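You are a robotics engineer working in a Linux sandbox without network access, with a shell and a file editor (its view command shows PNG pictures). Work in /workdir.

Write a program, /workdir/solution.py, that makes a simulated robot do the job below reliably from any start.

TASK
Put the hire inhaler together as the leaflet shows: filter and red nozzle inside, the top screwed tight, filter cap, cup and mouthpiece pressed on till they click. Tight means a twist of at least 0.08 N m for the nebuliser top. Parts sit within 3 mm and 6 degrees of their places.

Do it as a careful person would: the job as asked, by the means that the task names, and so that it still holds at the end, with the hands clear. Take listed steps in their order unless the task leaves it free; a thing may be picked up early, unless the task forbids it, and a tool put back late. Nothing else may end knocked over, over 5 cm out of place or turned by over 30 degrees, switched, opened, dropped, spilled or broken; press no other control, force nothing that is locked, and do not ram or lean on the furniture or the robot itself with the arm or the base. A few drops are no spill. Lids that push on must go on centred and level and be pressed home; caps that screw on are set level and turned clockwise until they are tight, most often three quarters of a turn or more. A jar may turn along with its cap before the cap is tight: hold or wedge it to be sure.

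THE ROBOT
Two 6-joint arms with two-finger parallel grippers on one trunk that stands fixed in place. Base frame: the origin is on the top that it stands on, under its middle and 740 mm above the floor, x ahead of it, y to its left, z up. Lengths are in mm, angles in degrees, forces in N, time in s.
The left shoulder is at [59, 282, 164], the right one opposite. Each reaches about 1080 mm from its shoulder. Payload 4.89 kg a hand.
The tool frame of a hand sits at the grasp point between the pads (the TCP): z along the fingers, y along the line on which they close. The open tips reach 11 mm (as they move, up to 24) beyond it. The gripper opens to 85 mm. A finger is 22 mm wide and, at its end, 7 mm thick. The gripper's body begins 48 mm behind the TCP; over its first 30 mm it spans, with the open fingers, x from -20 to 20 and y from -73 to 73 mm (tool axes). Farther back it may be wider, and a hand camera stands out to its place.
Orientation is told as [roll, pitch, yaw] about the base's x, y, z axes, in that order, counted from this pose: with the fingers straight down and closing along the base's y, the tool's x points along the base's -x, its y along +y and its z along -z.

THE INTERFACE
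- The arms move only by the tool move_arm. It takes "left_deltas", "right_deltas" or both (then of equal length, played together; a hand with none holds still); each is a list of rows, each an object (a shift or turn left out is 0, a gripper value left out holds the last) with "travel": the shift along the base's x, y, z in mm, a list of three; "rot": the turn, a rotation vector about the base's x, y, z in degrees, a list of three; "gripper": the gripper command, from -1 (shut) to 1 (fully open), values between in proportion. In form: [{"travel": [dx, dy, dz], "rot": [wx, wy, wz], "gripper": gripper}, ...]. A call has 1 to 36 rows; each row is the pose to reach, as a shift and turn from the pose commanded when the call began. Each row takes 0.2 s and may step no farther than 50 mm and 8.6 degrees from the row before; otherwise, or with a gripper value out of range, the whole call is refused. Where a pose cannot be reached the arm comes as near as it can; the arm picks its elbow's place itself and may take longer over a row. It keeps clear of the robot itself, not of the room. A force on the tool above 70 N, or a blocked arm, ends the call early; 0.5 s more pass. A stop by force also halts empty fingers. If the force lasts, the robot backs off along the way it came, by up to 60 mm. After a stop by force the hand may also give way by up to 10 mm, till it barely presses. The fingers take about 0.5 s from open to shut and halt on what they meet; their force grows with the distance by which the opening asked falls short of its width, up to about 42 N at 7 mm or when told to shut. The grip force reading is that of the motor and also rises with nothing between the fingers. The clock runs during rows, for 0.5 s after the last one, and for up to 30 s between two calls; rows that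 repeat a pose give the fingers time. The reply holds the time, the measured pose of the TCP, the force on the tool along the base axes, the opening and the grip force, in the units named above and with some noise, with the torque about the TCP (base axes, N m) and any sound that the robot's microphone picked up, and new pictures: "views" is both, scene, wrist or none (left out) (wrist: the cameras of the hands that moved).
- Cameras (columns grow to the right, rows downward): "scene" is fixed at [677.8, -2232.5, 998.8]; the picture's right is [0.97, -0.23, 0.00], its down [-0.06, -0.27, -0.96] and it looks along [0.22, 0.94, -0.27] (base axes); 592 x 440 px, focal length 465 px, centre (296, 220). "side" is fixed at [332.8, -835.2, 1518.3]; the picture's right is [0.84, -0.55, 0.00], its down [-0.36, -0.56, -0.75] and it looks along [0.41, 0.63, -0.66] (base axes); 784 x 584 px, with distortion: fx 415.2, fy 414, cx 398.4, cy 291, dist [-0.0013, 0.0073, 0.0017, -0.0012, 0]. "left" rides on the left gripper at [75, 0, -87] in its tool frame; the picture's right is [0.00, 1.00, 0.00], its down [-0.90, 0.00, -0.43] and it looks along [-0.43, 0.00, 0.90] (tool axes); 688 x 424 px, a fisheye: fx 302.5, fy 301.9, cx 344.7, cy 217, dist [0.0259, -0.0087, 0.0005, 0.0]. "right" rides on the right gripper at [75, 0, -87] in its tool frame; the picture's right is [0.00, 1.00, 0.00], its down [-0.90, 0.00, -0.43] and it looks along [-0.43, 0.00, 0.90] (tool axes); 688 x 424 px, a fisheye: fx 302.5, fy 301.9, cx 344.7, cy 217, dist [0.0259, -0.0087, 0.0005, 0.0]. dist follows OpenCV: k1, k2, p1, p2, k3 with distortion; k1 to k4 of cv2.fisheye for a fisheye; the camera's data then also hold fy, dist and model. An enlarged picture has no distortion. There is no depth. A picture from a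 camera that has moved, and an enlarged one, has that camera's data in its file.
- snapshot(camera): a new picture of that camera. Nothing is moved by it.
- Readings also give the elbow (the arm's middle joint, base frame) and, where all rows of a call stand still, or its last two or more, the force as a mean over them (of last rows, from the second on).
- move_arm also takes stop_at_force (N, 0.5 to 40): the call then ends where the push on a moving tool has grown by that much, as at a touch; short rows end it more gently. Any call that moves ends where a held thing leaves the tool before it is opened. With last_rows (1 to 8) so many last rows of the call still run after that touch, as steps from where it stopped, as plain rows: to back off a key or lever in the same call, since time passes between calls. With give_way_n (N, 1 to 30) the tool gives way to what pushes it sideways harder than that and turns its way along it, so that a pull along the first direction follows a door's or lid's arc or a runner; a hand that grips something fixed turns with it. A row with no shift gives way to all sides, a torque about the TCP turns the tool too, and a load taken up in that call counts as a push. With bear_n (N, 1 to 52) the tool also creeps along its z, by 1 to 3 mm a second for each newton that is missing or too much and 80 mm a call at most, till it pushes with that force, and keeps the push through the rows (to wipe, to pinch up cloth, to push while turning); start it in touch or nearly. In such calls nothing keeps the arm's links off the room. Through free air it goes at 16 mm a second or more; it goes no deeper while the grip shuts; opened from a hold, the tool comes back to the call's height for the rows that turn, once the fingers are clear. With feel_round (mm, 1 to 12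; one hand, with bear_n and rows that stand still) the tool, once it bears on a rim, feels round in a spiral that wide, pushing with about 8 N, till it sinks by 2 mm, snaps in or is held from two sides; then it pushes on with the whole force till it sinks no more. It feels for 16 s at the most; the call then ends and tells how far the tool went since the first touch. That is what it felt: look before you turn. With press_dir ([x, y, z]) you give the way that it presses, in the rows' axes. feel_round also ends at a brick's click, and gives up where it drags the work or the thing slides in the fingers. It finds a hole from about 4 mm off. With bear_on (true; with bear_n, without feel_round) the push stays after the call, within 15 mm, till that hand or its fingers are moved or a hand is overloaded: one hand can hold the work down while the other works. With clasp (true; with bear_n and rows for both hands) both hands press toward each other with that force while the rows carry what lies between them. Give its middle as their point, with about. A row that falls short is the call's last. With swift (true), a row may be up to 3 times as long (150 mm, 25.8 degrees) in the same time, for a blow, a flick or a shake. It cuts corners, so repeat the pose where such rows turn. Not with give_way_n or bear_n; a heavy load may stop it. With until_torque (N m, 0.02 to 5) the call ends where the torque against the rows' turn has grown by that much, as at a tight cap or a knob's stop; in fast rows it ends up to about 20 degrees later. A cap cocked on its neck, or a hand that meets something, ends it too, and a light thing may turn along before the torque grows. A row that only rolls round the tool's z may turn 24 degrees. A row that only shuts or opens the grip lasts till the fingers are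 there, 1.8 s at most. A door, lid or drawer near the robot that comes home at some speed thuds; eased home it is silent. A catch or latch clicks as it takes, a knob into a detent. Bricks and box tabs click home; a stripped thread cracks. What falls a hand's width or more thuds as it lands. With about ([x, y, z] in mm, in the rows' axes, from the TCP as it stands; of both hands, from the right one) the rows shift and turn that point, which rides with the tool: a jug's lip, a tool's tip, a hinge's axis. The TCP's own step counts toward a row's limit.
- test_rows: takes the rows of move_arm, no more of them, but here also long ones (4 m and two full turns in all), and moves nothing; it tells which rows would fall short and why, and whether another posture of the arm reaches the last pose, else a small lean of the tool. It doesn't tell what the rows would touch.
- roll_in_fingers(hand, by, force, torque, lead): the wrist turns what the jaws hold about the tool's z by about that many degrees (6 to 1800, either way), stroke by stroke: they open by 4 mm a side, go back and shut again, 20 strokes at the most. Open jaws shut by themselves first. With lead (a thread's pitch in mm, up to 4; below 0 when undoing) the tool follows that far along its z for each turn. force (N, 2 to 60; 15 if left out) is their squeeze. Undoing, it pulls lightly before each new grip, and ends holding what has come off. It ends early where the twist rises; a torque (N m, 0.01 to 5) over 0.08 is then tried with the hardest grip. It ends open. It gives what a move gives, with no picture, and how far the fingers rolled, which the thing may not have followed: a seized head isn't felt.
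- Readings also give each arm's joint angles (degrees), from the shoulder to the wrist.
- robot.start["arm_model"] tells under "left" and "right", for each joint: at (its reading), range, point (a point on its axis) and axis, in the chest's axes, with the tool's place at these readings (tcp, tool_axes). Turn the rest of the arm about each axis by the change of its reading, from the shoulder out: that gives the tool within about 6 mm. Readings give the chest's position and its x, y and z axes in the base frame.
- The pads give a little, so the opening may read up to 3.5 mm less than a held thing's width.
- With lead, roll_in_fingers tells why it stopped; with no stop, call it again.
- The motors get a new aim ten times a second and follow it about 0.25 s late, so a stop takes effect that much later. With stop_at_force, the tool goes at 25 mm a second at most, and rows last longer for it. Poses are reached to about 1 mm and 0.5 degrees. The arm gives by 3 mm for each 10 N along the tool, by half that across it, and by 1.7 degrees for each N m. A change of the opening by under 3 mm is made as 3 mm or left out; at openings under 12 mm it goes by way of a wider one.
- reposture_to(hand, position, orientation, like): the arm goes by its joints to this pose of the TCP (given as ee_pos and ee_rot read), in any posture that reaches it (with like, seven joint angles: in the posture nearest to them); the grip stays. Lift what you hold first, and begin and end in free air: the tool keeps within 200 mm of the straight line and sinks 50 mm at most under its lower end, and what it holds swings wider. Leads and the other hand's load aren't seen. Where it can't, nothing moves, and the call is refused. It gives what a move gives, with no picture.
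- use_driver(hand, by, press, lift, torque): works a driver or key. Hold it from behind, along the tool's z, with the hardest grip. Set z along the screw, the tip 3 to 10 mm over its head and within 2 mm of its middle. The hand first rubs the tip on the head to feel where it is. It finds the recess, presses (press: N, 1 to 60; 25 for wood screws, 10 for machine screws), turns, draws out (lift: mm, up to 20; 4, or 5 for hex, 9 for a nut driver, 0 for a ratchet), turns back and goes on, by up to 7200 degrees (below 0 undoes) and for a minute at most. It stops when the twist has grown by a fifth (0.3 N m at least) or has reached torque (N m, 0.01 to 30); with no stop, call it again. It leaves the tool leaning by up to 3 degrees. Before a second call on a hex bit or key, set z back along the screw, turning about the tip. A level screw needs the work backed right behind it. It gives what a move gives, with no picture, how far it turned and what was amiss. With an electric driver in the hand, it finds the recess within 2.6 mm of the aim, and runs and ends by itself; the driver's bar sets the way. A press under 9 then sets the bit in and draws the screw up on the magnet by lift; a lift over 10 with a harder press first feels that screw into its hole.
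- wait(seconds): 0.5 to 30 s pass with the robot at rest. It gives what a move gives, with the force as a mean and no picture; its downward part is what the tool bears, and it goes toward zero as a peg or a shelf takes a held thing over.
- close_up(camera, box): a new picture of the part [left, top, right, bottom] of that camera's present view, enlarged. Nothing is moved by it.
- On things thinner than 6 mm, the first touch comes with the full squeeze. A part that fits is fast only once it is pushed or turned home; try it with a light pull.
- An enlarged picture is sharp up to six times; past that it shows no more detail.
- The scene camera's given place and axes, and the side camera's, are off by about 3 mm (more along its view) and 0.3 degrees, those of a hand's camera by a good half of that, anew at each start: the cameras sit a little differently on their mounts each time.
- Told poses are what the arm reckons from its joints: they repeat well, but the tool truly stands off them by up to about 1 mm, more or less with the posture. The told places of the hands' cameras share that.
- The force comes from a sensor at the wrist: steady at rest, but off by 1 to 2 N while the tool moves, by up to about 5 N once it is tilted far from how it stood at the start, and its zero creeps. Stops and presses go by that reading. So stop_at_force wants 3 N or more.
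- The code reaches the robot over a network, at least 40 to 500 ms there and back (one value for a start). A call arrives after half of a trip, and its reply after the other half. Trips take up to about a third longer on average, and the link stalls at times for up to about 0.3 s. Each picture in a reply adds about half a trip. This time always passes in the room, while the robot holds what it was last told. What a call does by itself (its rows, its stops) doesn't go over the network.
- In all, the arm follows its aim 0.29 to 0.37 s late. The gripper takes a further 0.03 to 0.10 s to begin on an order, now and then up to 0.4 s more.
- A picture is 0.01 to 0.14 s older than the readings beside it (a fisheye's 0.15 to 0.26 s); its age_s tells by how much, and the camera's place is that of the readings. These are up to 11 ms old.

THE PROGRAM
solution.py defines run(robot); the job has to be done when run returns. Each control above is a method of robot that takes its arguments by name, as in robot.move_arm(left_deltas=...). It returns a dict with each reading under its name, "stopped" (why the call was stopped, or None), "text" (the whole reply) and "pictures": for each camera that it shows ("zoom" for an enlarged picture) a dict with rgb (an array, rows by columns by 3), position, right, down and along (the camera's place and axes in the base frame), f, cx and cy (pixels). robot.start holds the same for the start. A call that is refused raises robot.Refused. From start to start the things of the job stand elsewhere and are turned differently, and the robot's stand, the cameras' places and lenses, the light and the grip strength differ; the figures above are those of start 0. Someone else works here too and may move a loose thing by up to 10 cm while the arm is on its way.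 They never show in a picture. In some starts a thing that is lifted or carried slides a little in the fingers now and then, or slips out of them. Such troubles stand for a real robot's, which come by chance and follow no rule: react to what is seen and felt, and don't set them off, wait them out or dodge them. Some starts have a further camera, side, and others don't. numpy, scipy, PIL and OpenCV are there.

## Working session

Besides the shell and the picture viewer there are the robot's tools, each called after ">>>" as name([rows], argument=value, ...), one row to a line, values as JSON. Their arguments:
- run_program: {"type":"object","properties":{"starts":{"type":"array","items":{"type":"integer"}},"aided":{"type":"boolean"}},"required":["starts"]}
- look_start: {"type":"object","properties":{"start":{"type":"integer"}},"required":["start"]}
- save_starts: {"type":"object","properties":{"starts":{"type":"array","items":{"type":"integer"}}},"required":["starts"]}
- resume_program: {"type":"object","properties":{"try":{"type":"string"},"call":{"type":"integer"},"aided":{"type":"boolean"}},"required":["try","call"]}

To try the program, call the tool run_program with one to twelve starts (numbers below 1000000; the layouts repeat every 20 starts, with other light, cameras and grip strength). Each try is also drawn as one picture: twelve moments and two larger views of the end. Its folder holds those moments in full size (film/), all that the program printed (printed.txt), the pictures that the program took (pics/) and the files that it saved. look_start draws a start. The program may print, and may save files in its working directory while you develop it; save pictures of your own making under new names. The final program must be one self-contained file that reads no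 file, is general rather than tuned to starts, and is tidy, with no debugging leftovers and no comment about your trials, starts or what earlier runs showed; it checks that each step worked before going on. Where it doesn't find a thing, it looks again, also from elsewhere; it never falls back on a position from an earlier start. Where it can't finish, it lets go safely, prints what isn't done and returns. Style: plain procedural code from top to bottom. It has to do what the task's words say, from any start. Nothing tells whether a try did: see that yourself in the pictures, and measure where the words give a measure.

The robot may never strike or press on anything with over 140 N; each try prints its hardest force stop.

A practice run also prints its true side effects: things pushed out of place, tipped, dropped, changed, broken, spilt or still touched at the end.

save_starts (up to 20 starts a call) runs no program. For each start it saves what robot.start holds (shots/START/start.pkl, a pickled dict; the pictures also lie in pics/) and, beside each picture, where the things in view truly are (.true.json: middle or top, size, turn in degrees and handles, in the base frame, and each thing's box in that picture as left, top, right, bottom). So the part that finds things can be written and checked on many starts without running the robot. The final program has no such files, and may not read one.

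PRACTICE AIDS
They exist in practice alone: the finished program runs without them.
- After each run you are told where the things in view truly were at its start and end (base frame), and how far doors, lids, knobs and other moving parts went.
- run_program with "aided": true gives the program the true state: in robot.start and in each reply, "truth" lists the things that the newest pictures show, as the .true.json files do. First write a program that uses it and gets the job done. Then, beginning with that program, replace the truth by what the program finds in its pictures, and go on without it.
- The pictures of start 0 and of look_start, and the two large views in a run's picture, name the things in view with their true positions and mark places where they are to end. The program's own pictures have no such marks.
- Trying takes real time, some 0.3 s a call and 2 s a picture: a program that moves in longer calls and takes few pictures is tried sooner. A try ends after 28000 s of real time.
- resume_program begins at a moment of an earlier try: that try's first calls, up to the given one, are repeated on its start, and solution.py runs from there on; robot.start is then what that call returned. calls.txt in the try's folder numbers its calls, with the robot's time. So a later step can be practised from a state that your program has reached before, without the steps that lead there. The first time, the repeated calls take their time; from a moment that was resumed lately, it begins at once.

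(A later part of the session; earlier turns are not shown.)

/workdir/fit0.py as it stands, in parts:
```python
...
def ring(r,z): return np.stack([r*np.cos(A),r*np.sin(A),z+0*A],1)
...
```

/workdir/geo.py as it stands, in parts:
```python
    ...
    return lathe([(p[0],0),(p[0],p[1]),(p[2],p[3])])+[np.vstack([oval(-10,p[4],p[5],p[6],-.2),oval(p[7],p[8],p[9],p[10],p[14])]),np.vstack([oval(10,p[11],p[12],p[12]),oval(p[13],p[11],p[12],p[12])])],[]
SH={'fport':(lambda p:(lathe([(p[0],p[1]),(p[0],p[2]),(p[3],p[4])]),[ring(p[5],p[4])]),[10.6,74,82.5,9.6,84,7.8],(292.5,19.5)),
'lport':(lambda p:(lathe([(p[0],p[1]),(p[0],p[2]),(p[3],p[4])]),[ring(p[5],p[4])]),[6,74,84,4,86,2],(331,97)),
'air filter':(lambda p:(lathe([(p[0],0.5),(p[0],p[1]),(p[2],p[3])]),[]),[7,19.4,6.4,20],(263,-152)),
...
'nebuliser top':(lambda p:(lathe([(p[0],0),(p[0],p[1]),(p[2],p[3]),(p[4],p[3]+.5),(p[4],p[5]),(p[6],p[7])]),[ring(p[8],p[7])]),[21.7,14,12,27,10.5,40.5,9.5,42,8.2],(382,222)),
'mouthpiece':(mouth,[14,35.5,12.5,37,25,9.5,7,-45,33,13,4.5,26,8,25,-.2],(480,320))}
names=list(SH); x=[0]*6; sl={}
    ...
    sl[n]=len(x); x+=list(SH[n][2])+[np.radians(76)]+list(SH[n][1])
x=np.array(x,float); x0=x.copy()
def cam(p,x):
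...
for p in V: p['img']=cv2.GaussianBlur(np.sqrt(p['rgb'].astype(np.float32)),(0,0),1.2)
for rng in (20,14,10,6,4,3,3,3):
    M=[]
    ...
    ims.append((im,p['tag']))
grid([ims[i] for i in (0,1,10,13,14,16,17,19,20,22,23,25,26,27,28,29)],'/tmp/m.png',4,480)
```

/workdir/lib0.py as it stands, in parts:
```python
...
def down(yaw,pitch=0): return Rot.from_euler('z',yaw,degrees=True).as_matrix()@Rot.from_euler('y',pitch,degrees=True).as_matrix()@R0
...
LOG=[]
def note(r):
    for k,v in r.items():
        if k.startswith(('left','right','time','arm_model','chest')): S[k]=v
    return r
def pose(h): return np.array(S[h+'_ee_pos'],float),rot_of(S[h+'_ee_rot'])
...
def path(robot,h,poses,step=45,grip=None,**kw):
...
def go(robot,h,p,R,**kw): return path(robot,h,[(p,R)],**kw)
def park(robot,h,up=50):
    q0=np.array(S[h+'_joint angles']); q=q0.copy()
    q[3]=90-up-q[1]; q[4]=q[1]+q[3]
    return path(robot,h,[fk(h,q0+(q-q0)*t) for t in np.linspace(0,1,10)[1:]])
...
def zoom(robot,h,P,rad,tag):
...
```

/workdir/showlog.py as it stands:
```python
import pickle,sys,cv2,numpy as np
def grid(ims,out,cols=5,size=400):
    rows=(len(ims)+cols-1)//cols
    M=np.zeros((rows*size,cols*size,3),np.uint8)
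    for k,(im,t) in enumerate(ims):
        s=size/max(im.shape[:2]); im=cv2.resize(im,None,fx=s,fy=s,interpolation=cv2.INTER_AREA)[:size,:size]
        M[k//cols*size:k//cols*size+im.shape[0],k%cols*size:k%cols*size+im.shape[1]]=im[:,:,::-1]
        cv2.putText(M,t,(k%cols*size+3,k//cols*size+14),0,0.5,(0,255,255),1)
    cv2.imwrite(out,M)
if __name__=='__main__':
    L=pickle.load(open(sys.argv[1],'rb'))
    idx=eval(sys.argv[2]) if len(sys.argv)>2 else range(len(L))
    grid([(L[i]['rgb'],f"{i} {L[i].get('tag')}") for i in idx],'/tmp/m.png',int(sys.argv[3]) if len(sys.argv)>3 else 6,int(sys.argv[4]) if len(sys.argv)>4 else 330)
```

View /tmp/m.png

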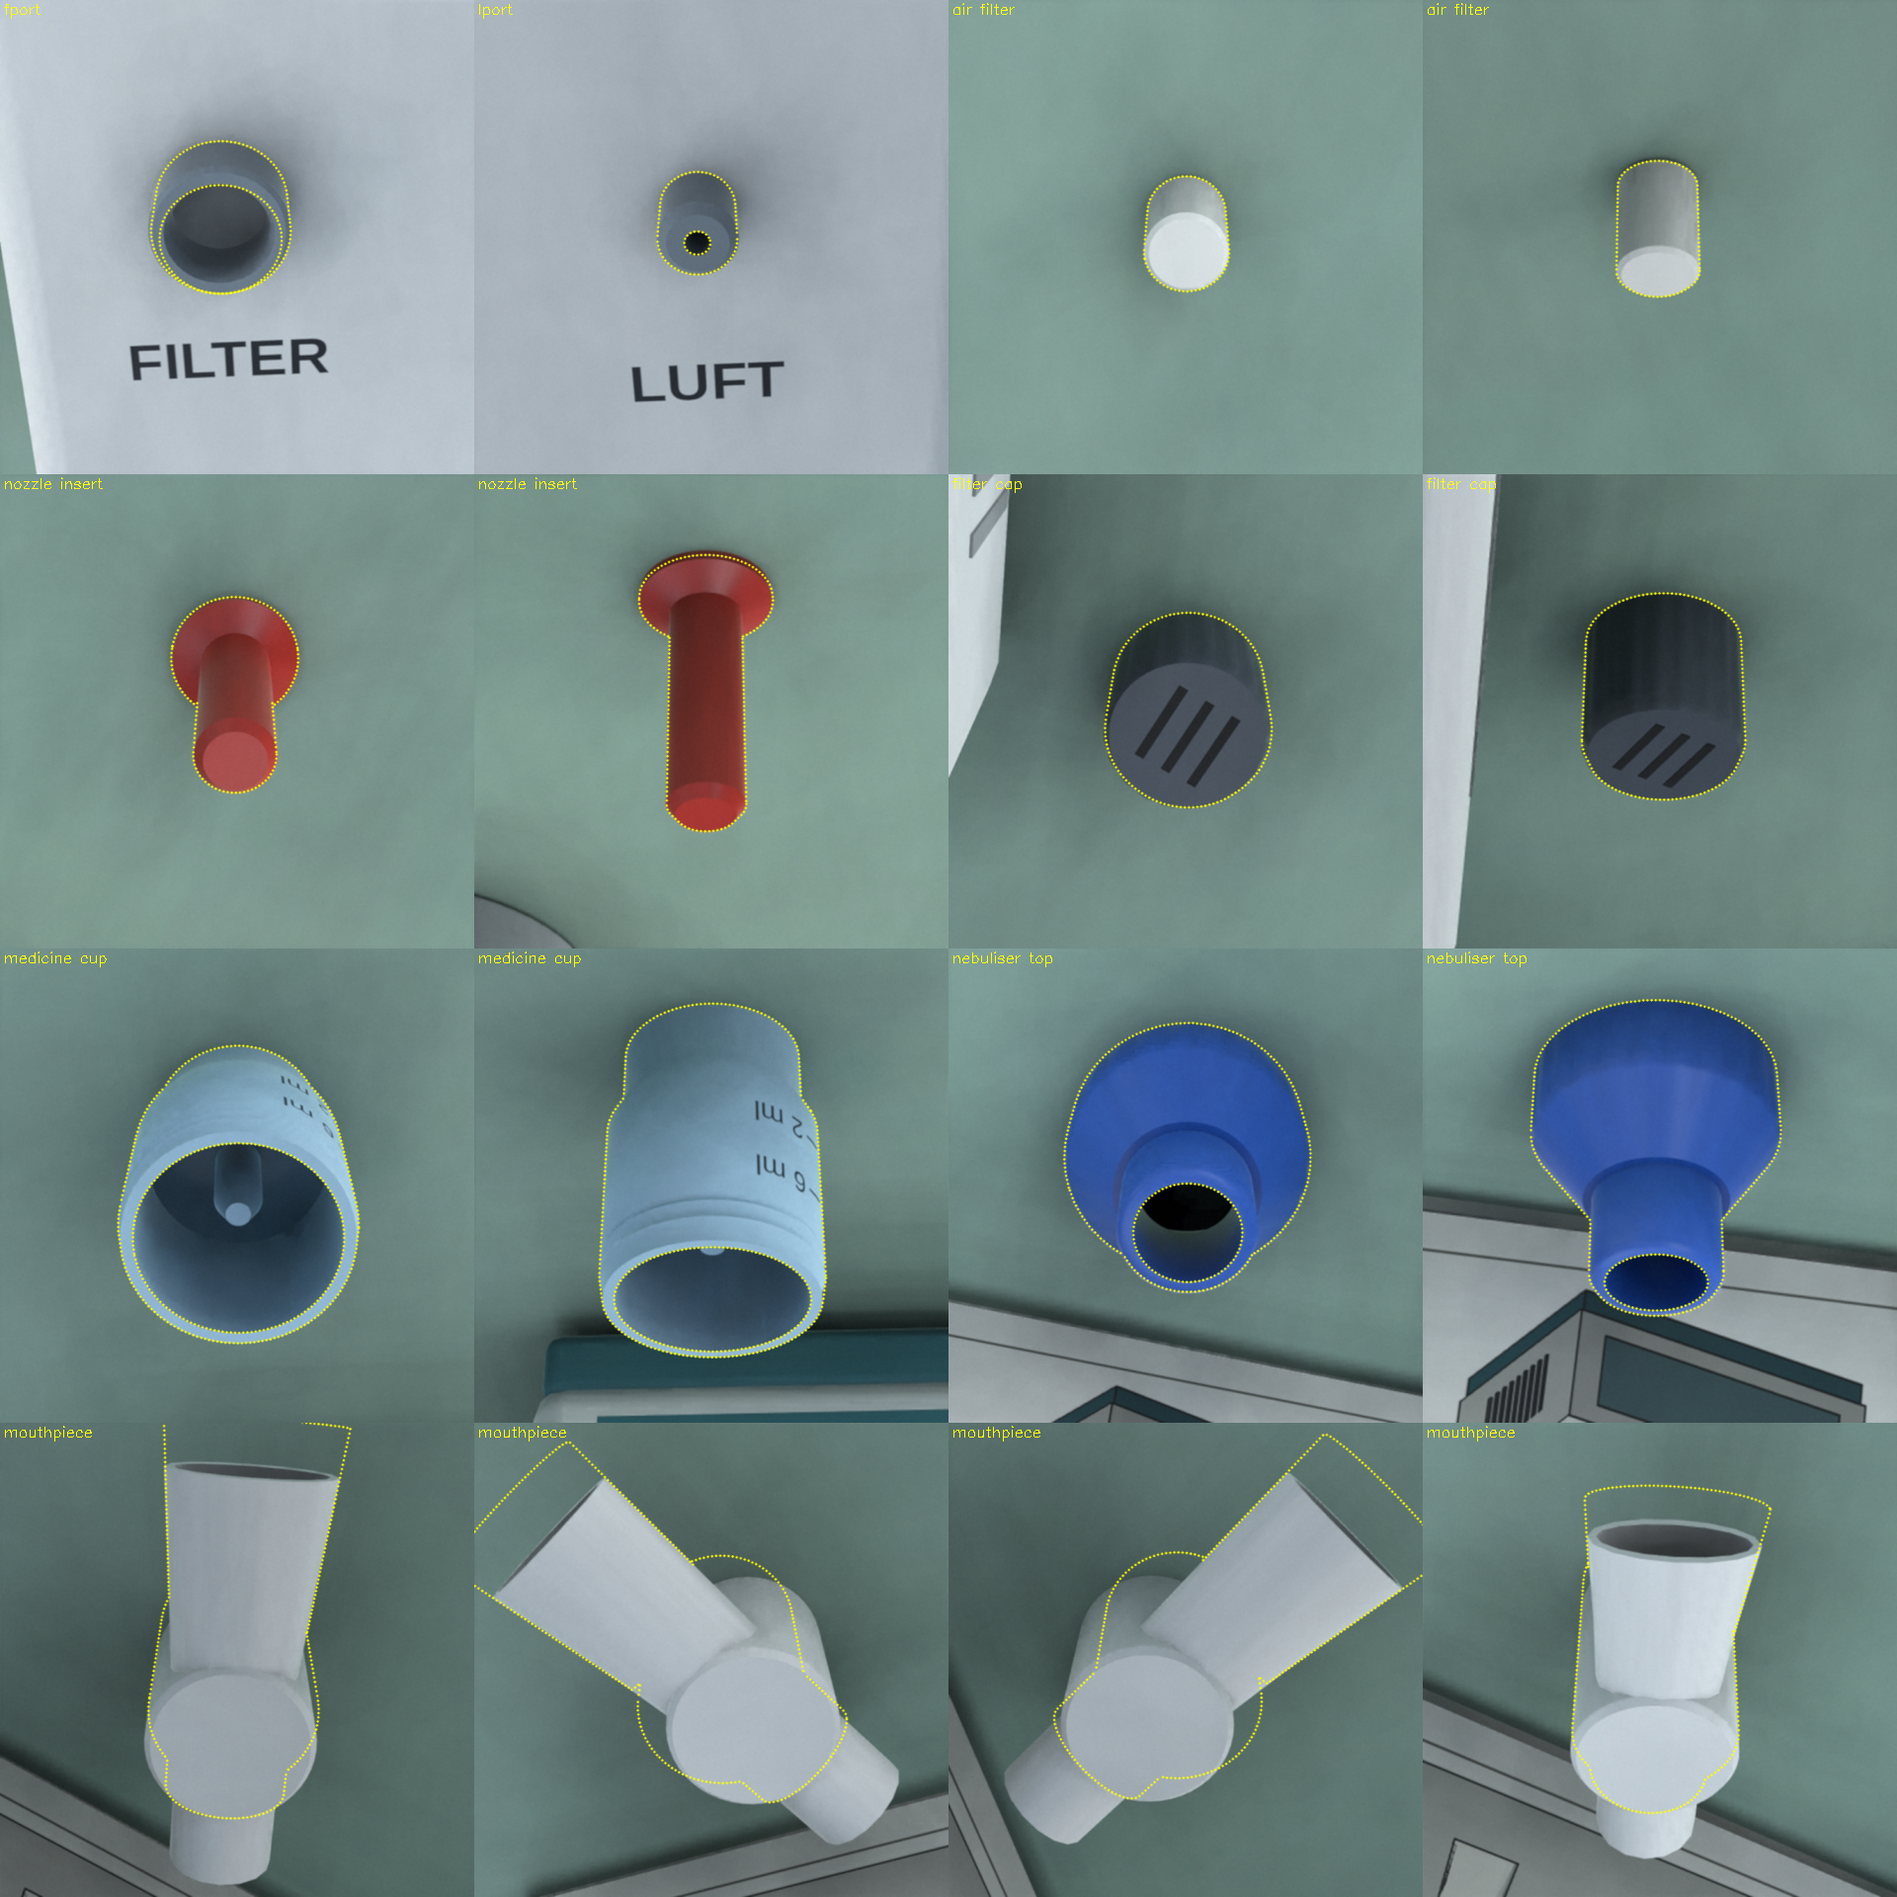

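```bash
cd /workdir; python3 - <<'E'
s=open('geo.py').read()
s=s.replace("[14,35.5,12.5,37,25,9.5,7,-45,33,13,4.5,26,8,25,-.2],(480,320))","[13.9,35.5,12.5,37,25,9.5,6,-43,32,13,4.5,26,8.5,26,-.2],(471,322.2))")
s=s.replace("[ring(p[5],p[4])]),[10.6,74,82.5,9.6,84,7.8],(292.5,19.5)","[ring(p[5],p[6])]),[10.2,72.3,81.5,9,83.3,7.6,83.3],(290.5,18.7)")
s=s.replace("[6,74,84,4,86,2],(331,97)","[5.8,72.6,84,4,86,2],(330.6,96.7)")
s=s.replace("for rng in (20,14,10,6,4,3,3,3)","for rng in (14,10,8,6,4,3,3,3)")
s=s.replace("x=np.array(x,float); x0=x.copy()","x=np.array(x,float); x[:6]=[-0.79,0.58,3.51,-0.37,0.46,-0.06]; x0=x.copy()")
s=s.replace("(0,1,10,13,14,16,17,19,20,22,23,25,26,27,28,29)],'/tmp/m.png',4,480","(0,2,1,26,27,28,29,16)],'/tmp/m.png',4,480")
open('geo.py','w').write(s)
E
python3 geo.py
```

```text
14 0.8653220782837383
10 0.7647027152597903
8 0.6919159503321803
6 0.6478335068169665
4 0.5974043160159475
3 0.5625796526785677
3 0.5658811562371217
3 0.5699484540343104
cam [-0.86  0.61  3.37 -0.37  0.49  0.07]
fport [290.39  18.65] 77.5 [10.4  72.87 82.33  9.   83.3   7.99 83.28]
lport [330.65  96.68] 82.2 [ 5.83 72.76 84.03  4.   85.16  1.89]
air filter [ 262.68 -151.73] 65.8 [ 6.98 18.8   6.08 19.64]
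nozzle insert [ 113.14 -124.58] 70.2 [12.06  0.86  6.42  6.05 42.92  4.91 44.77]
filter cap [200.36 -11.97] 72.4 [13.68 21.36 12.5  24.15]
medicine cup [464.85  29.73] 75.9 [15.8  11.9  18.39 17.06 45.53 17.71 49.74 15.82]
nebuliser top [382.07 222.18] 75.1 [21.73 12.66 11.92 26.94 10.9  40.45  9.96 41.88  8.35]
mouthpiece [471.18 322.55] 76.0 [ 13.95  34.34  12.51  36.62  26.12  10.55   6.79 -42.94  31.23  12.84   5.3   25.89   8.96  26.76  -0.21]
```

View /tmp/m.png

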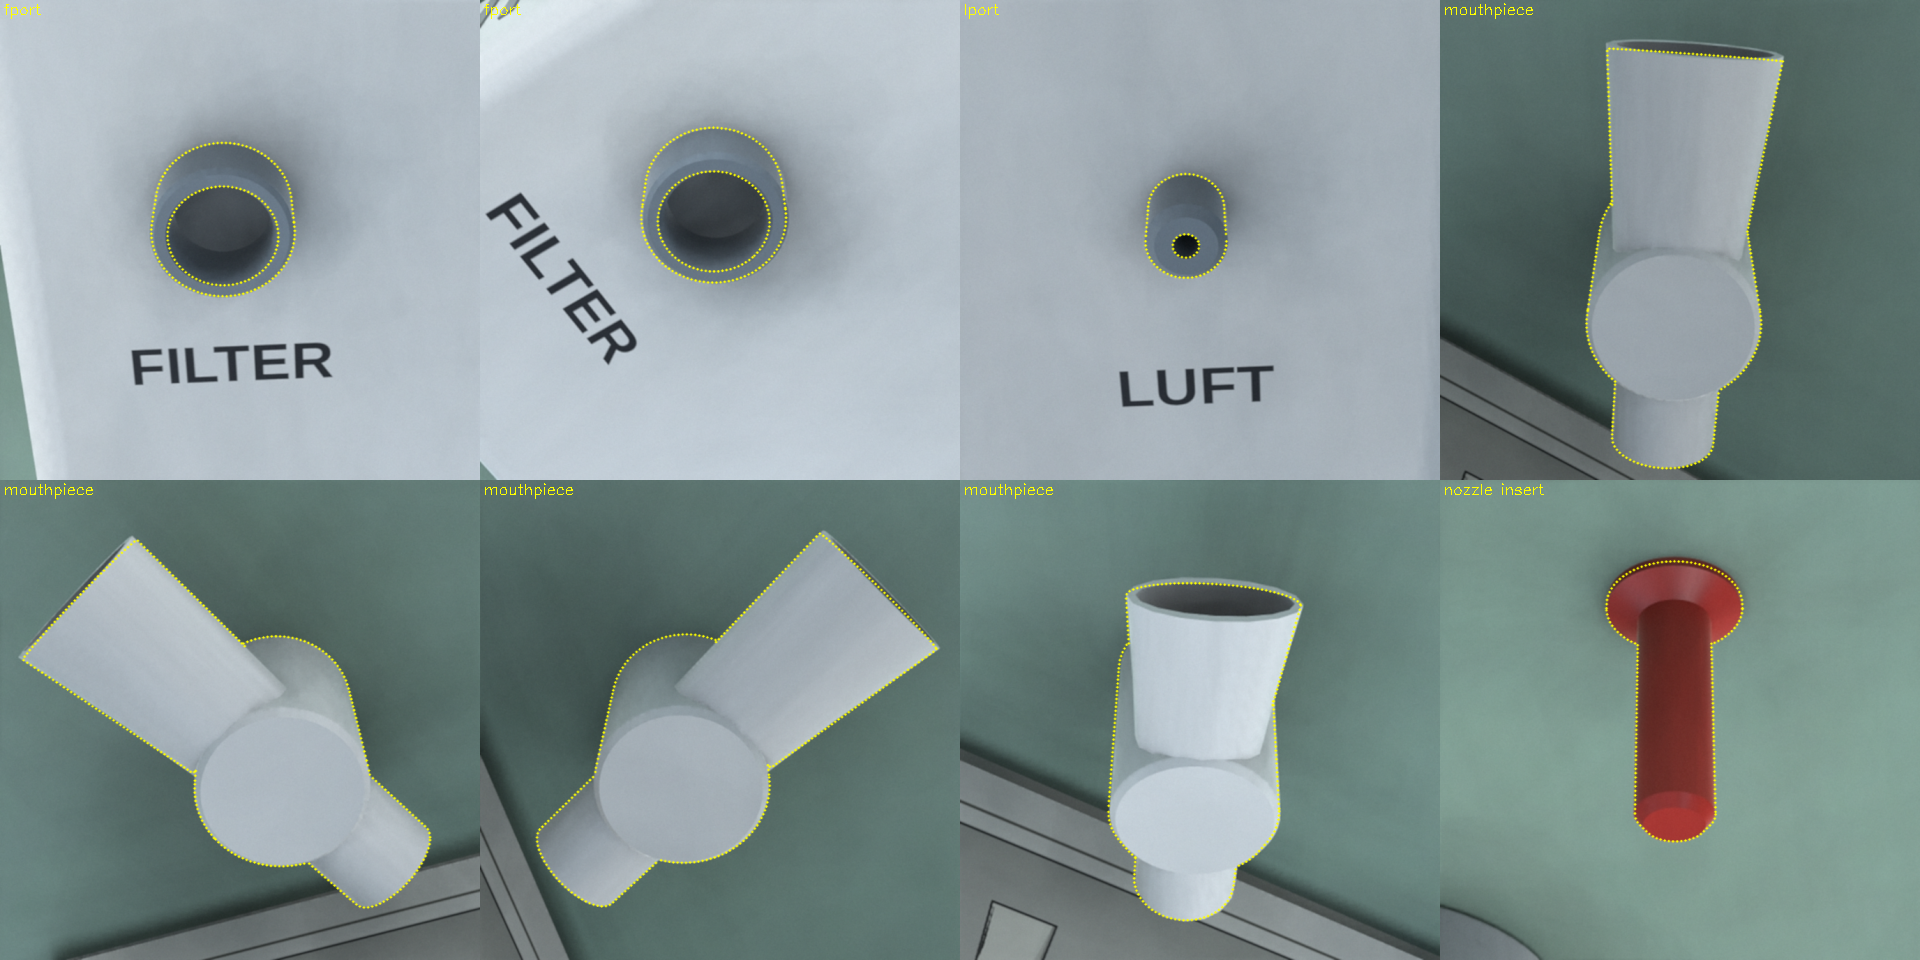

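```bash
cd /workdir; cat lib0.py > solution.py; cat >> solution.py <<'E'
def g_of(w): return float(np.clip(w/42.5-1,-1,1))
def extra(r): return [l for l in r['text'].split('\n') if not l.startswith(('left','right','chest','time','head'))]
def show(t,r,h='right'): print(t,r[h+'_ee_pos'],r[h+'_ee_rot'],'F',r[h+'_wrist_force'],'M',r[h+'_moment'],'w',r[h+'_width'],r[h+'_finger_force'],r['stopped'],extra(r))
def grip(robot,h,w):
    r=note(robot.move_arm(**{h+'_deltas':[{'gripper':g_of(w)}]*3})); show(f'grip {w}',r); return r
def fine(robot,h,p,R):
    for i in range(3):
        go(robot,h,p,R)
        if np.linalg.norm((pose(h)[0]-p)[:2])<0.25: break
def step(robot,h,dz,**kw):
    r=note(robot.move_arm(**{h+'_deltas':[{'travel':[0,0,dz]}]*3},**kw)); show(f'step {dz}',r); return r
def run(robot):
    note(robot.start); h='right'
    park(robot,'left')
    go(robot,h,[450,-100,330],down(60))
    F=np.array([290.4,18.65,0]);Lp=np.array([330.65,96.7,0]); Z=np.array([0,0,1.])
    jobs=[('filter',(262.7,-151.7),100,14,12.5,3,F,84,100,12,8),
          ('cap',(200.4,-12),153,27.5,6,7,F,95,153,24,40),
          ('cup',(464.85,29.7),153,37,20,7,Lp,86,153,17,40),
          ('nozzle',(113.1,-124.6),153,13,35,3,Lp,124,153,38,8),
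          ('top',(382.1,222.2),153,43.5,3,7,Lp,136,153,26,8)]
    for nm,xy,yaw,w,tip,sq,T,z0,yaw2,depth,fmax in jobs:
        print('=====',nm)
        P=np.array([*xy,0]); reach=24 if w<35 else 23
        path(robot,h,[(pose(h)[0]*[1,1,0]+220*Z,pose(h)[1]),(P+220*Z,down(yaw)),(P+100*Z,down(yaw))],grip=g_of(w+20))
        fine(robot,h,P+(tip+reach)*Z,down(yaw))
        zoom(robot,h,P+20*Z,45,nm+' open')
        grip(robot,h,w-sq); zg=pose(h)[0][2]
        go(robot,h,P+(zg+20)*Z,down(yaw))
        zoom(robot,h,P+40*Z,45,nm+' lifted')
        path(robot,h,[(P+220*Z,down(yaw)),(T+220*Z,down(yaw2)),(T+(z0+zg+12)*Z,down(yaw2))])
        fine(robot,h,T+(z0+zg+3)*Z,down(yaw2))
        zoom(robot,h,T+(z0+10)*Z,45,nm+' over')
        r=step(robot,h,0); f0=r[h+'_wrist_force'][2]
        r=note(robot.move_arm(right_deltas=[{'travel':[0,0,-d]} for d in np.linspace(0,depth+5,12)[1:].tolist()],stop_at_force=4)); show('touch',r)
        print('bottom at',r[h+'_ee_pos'][2]-zg)
        for i in range(22):
            if abs(r[h+'_wrist_force'][2]-f0)>fmax: break
            r=step(robot,h,-1.5)
        print('bottom at',r[h+'_ee_pos'][2]-zg)
        zoom(robot,h,T+(z0+0)*Z,45,nm+' pressed')
        if nm=='top':
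            break
        grip(robot,h,w+16)
        go(robot,h,pose(h)[0]+50*Z,down(yaw2))
        zoom(robot,h,T+z0*Z,45,nm+' done')
        r=robot.snapshot(camera='right'); print([(t['name'],t['centre'],t['yaw'],t['tilt']) for t in r['truth']])
    for i in range(4):
        r=note(robot.move_arm(right_deltas=[{'rot':[0,0,-5.*k]} for k in range(1,13)]+[{'rot':[0,0,-60]}]*2,until_torque=0.15,bear_n=6,views='wrist')); show('turn',r)
        print([(t['name'],t['centre'],t['yaw'],t['tilt']) for t in r['truth'] if t['name'][:3] in('neb','med','inh')])
        if r['stopped']: break
    print(r['text'])
    pickle.dump(LOG,open('log.pkl','wb'))
E
```

```text
(no output)
```

>>> run_program(starts=[0], aided=true)

```text
start 0: the program ran to its end; ended at 231 s after 146 calls; force stops 2, the hardest at 106 N; side effects: ih top is still touched; picture: runs/006_start0/film.png
truly, at the start (base frame, mm): inhaler compressor middle [313.0, 61.0, 43.0], turned 63.0 degrees; air filter middle [263.0, -152.0, 10.0], turned 19.0 degrees; nozzle insert middle [113.0, -125.0, 23.0], turned 41.0 degrees; filter cap middle [201.0, -12.0, 12.0], turned 38.0 degrees; medicine cup middle [465.0, 30.0, 25.0], turned 15.0 degrees; nebuliser top middle [382.0, 222.0, 21.0], turned 64.0 degrees; mouthpiece middle [480.0, 320.0, 19.0], turned 76.0 degrees; leaflet middle [271.0, 305.0, 133.0], turned 47.0 degrees
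truly, at the end (base frame, mm): inhaler compressor middle [313.0, 61.0, 43.0], turned 62.0 degrees; air filter middle [291.0, 19.0, 88.0], turned 19.0 degrees; nozzle insert middle [332.0, 97.0, 115.0], turned 42.0 degrees; filter cap middle [201.0, -12.0, 12.0], turned 38.0 degrees; medicine cup middle [332.0, 97.0, 99.0], turned 14.0 degrees; nebuliser top middle [332.0, 97.0, 140.0], turned -175.0 degrees; mouthpiece middle [480.0, 320.0, 19.0], turned 76.0 degrees; leaflet middle [271.0, 305.0, 133.0], turned 47.0 degrees
tep -1.5 [331.5, 97.0, 146.9] [0.0, 0.2, 153.0] F [2.8, -1.0, 2.4] M [-0.05, -0.02, 0.01] w 43.9 40.8 None ['stops so far: 2, the hardest at 106 N']
step -1.5 [331.5, 97.0, 146.8] [0.0, 0.2, 153.0] F [2.1, -1.9, 7.2] M [-0.1, 0.02, 0.01] w 43.9 41.3 None ['stops so far: 2, the hardest at 106 N']
step -1.5 [331.5, 97.0, 146.8] [0.0, 0.2, 153.0] F [1.8, -2.4, 9.5] M [-0.11, 0.04, 0.01] w 43.9 41.7 None ['stops so far: 2, the hardest at 106 N']
bottom at 120.4
turn [331.8, 97.1, 146.4] [0.2, -0.2, 93.3] F [4.4, 1.3, 6.7] M [-0.12, 0.22, 0.0] w 43.9 40.9 None ['stops so far: 2, the hardest at 106 N']
[('inhaler compressor', [313.0, 61.0, 43.0], 62.0, 0), ('medicine cup', [332.0, 97.0, 99.0], 14.0, 0), ('nebuliser top', [332.0, 96.0, 141.0], 5.0, 0)]
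turn [332.2, 96.9, 146.1] [0.4, 0.0, 33.1] F [4.1, 0.4, 6.4] M [0.18, 0.13, 0.03] w 43.9 41.3 None ['stops so far: 2, the hardest at 106 N']
[('inhaler compressor', [313.0, 61.0, 43.0], 62.0, 0), ('medicine cup', [332.0, 97.0, 99.0], 14.0, 0), ('nebuliser top', [332.0, 97.0, 141.0], -55.0, 0)]
turn [332.1, 96.4, 145.6] [0.6, -0.1, -27.0] F [5.6, -2.9, 7.5] M [0.16, -0.22, 0.02] w 43.9 41.0 None ['stops so far: 2, the hardest at 106 N']
[('inhaler compressor', [313.0, 61.0, 43.0], 62.0, 0), ('medicine cup', [332.0, 97.0, 99.0], 14.0, 0), ('nebuliser top', [332.0, 97.0, 140.0], -115.0, 0)]
turn [331.7, 96.1, 144.9] [0.8, 0.1, -86.9] F [2.3, -1.1, 5.5] M [-0.02, -0.26, 0.01] w 43.9 41.2 None ['stops so far: 2, the hardest at 106 N']
[('inhaler compressor', [313.0, 61.0, 43.0], 62.0, 0), ('medicine cup', [332.0, 97.0, 99.0], 14.0, 0), ('nebuliser top', [332.0, 97.0, 140.0], -175.0, 0)]
time_s: 230.6
left_ee_pos: [241.9, 284.1, 612.2]
left_ee_rot: [0.0, 0.1, -0.1]
left_wrist_force: [0.0, -0.1, -0.2]
left_mean force: [0.01, -0.1, -0.53]
left_moment: [0.03, -0.02, -0.03]
left_width: 85.2
left_finger_force: 0.0
left_joint angles: [0.5, -23.3, 0.0, 63.3, 39.9, 90.0, 0.5]
left_elbow: [-107.8, 414.0, 554.1]
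right_ee_pos: [331.7, 96.1, 144.9]
right_ee_rot: [0.8, 0.1, -86.9]
right_wrist_force: [2.3, -1.1, 5.5]
right_mean force: [2.31, -0.91, 5.83]
right_moment: [-0.02, -0.26, 0.01]
right_width: 43.9
right_finger_force: 41.2
right_joint angles: [49.2, 16.5, 0.0, 101.8, 118.9, 90.5, 136.1]
right_elbow: [133.3, -323.9, 572.1]
right joints allow a turn about the tool's z of: [40.0, -310.0]
chest position: [-0.0, 0.0, 164.0]
chest axes: [[1.0, 0.0, 0.0001], [0.0, 1.0, 0.0], [-0.0001, 0.0, 1.0]]
stops so far: 2, the hardest at 106 N
```

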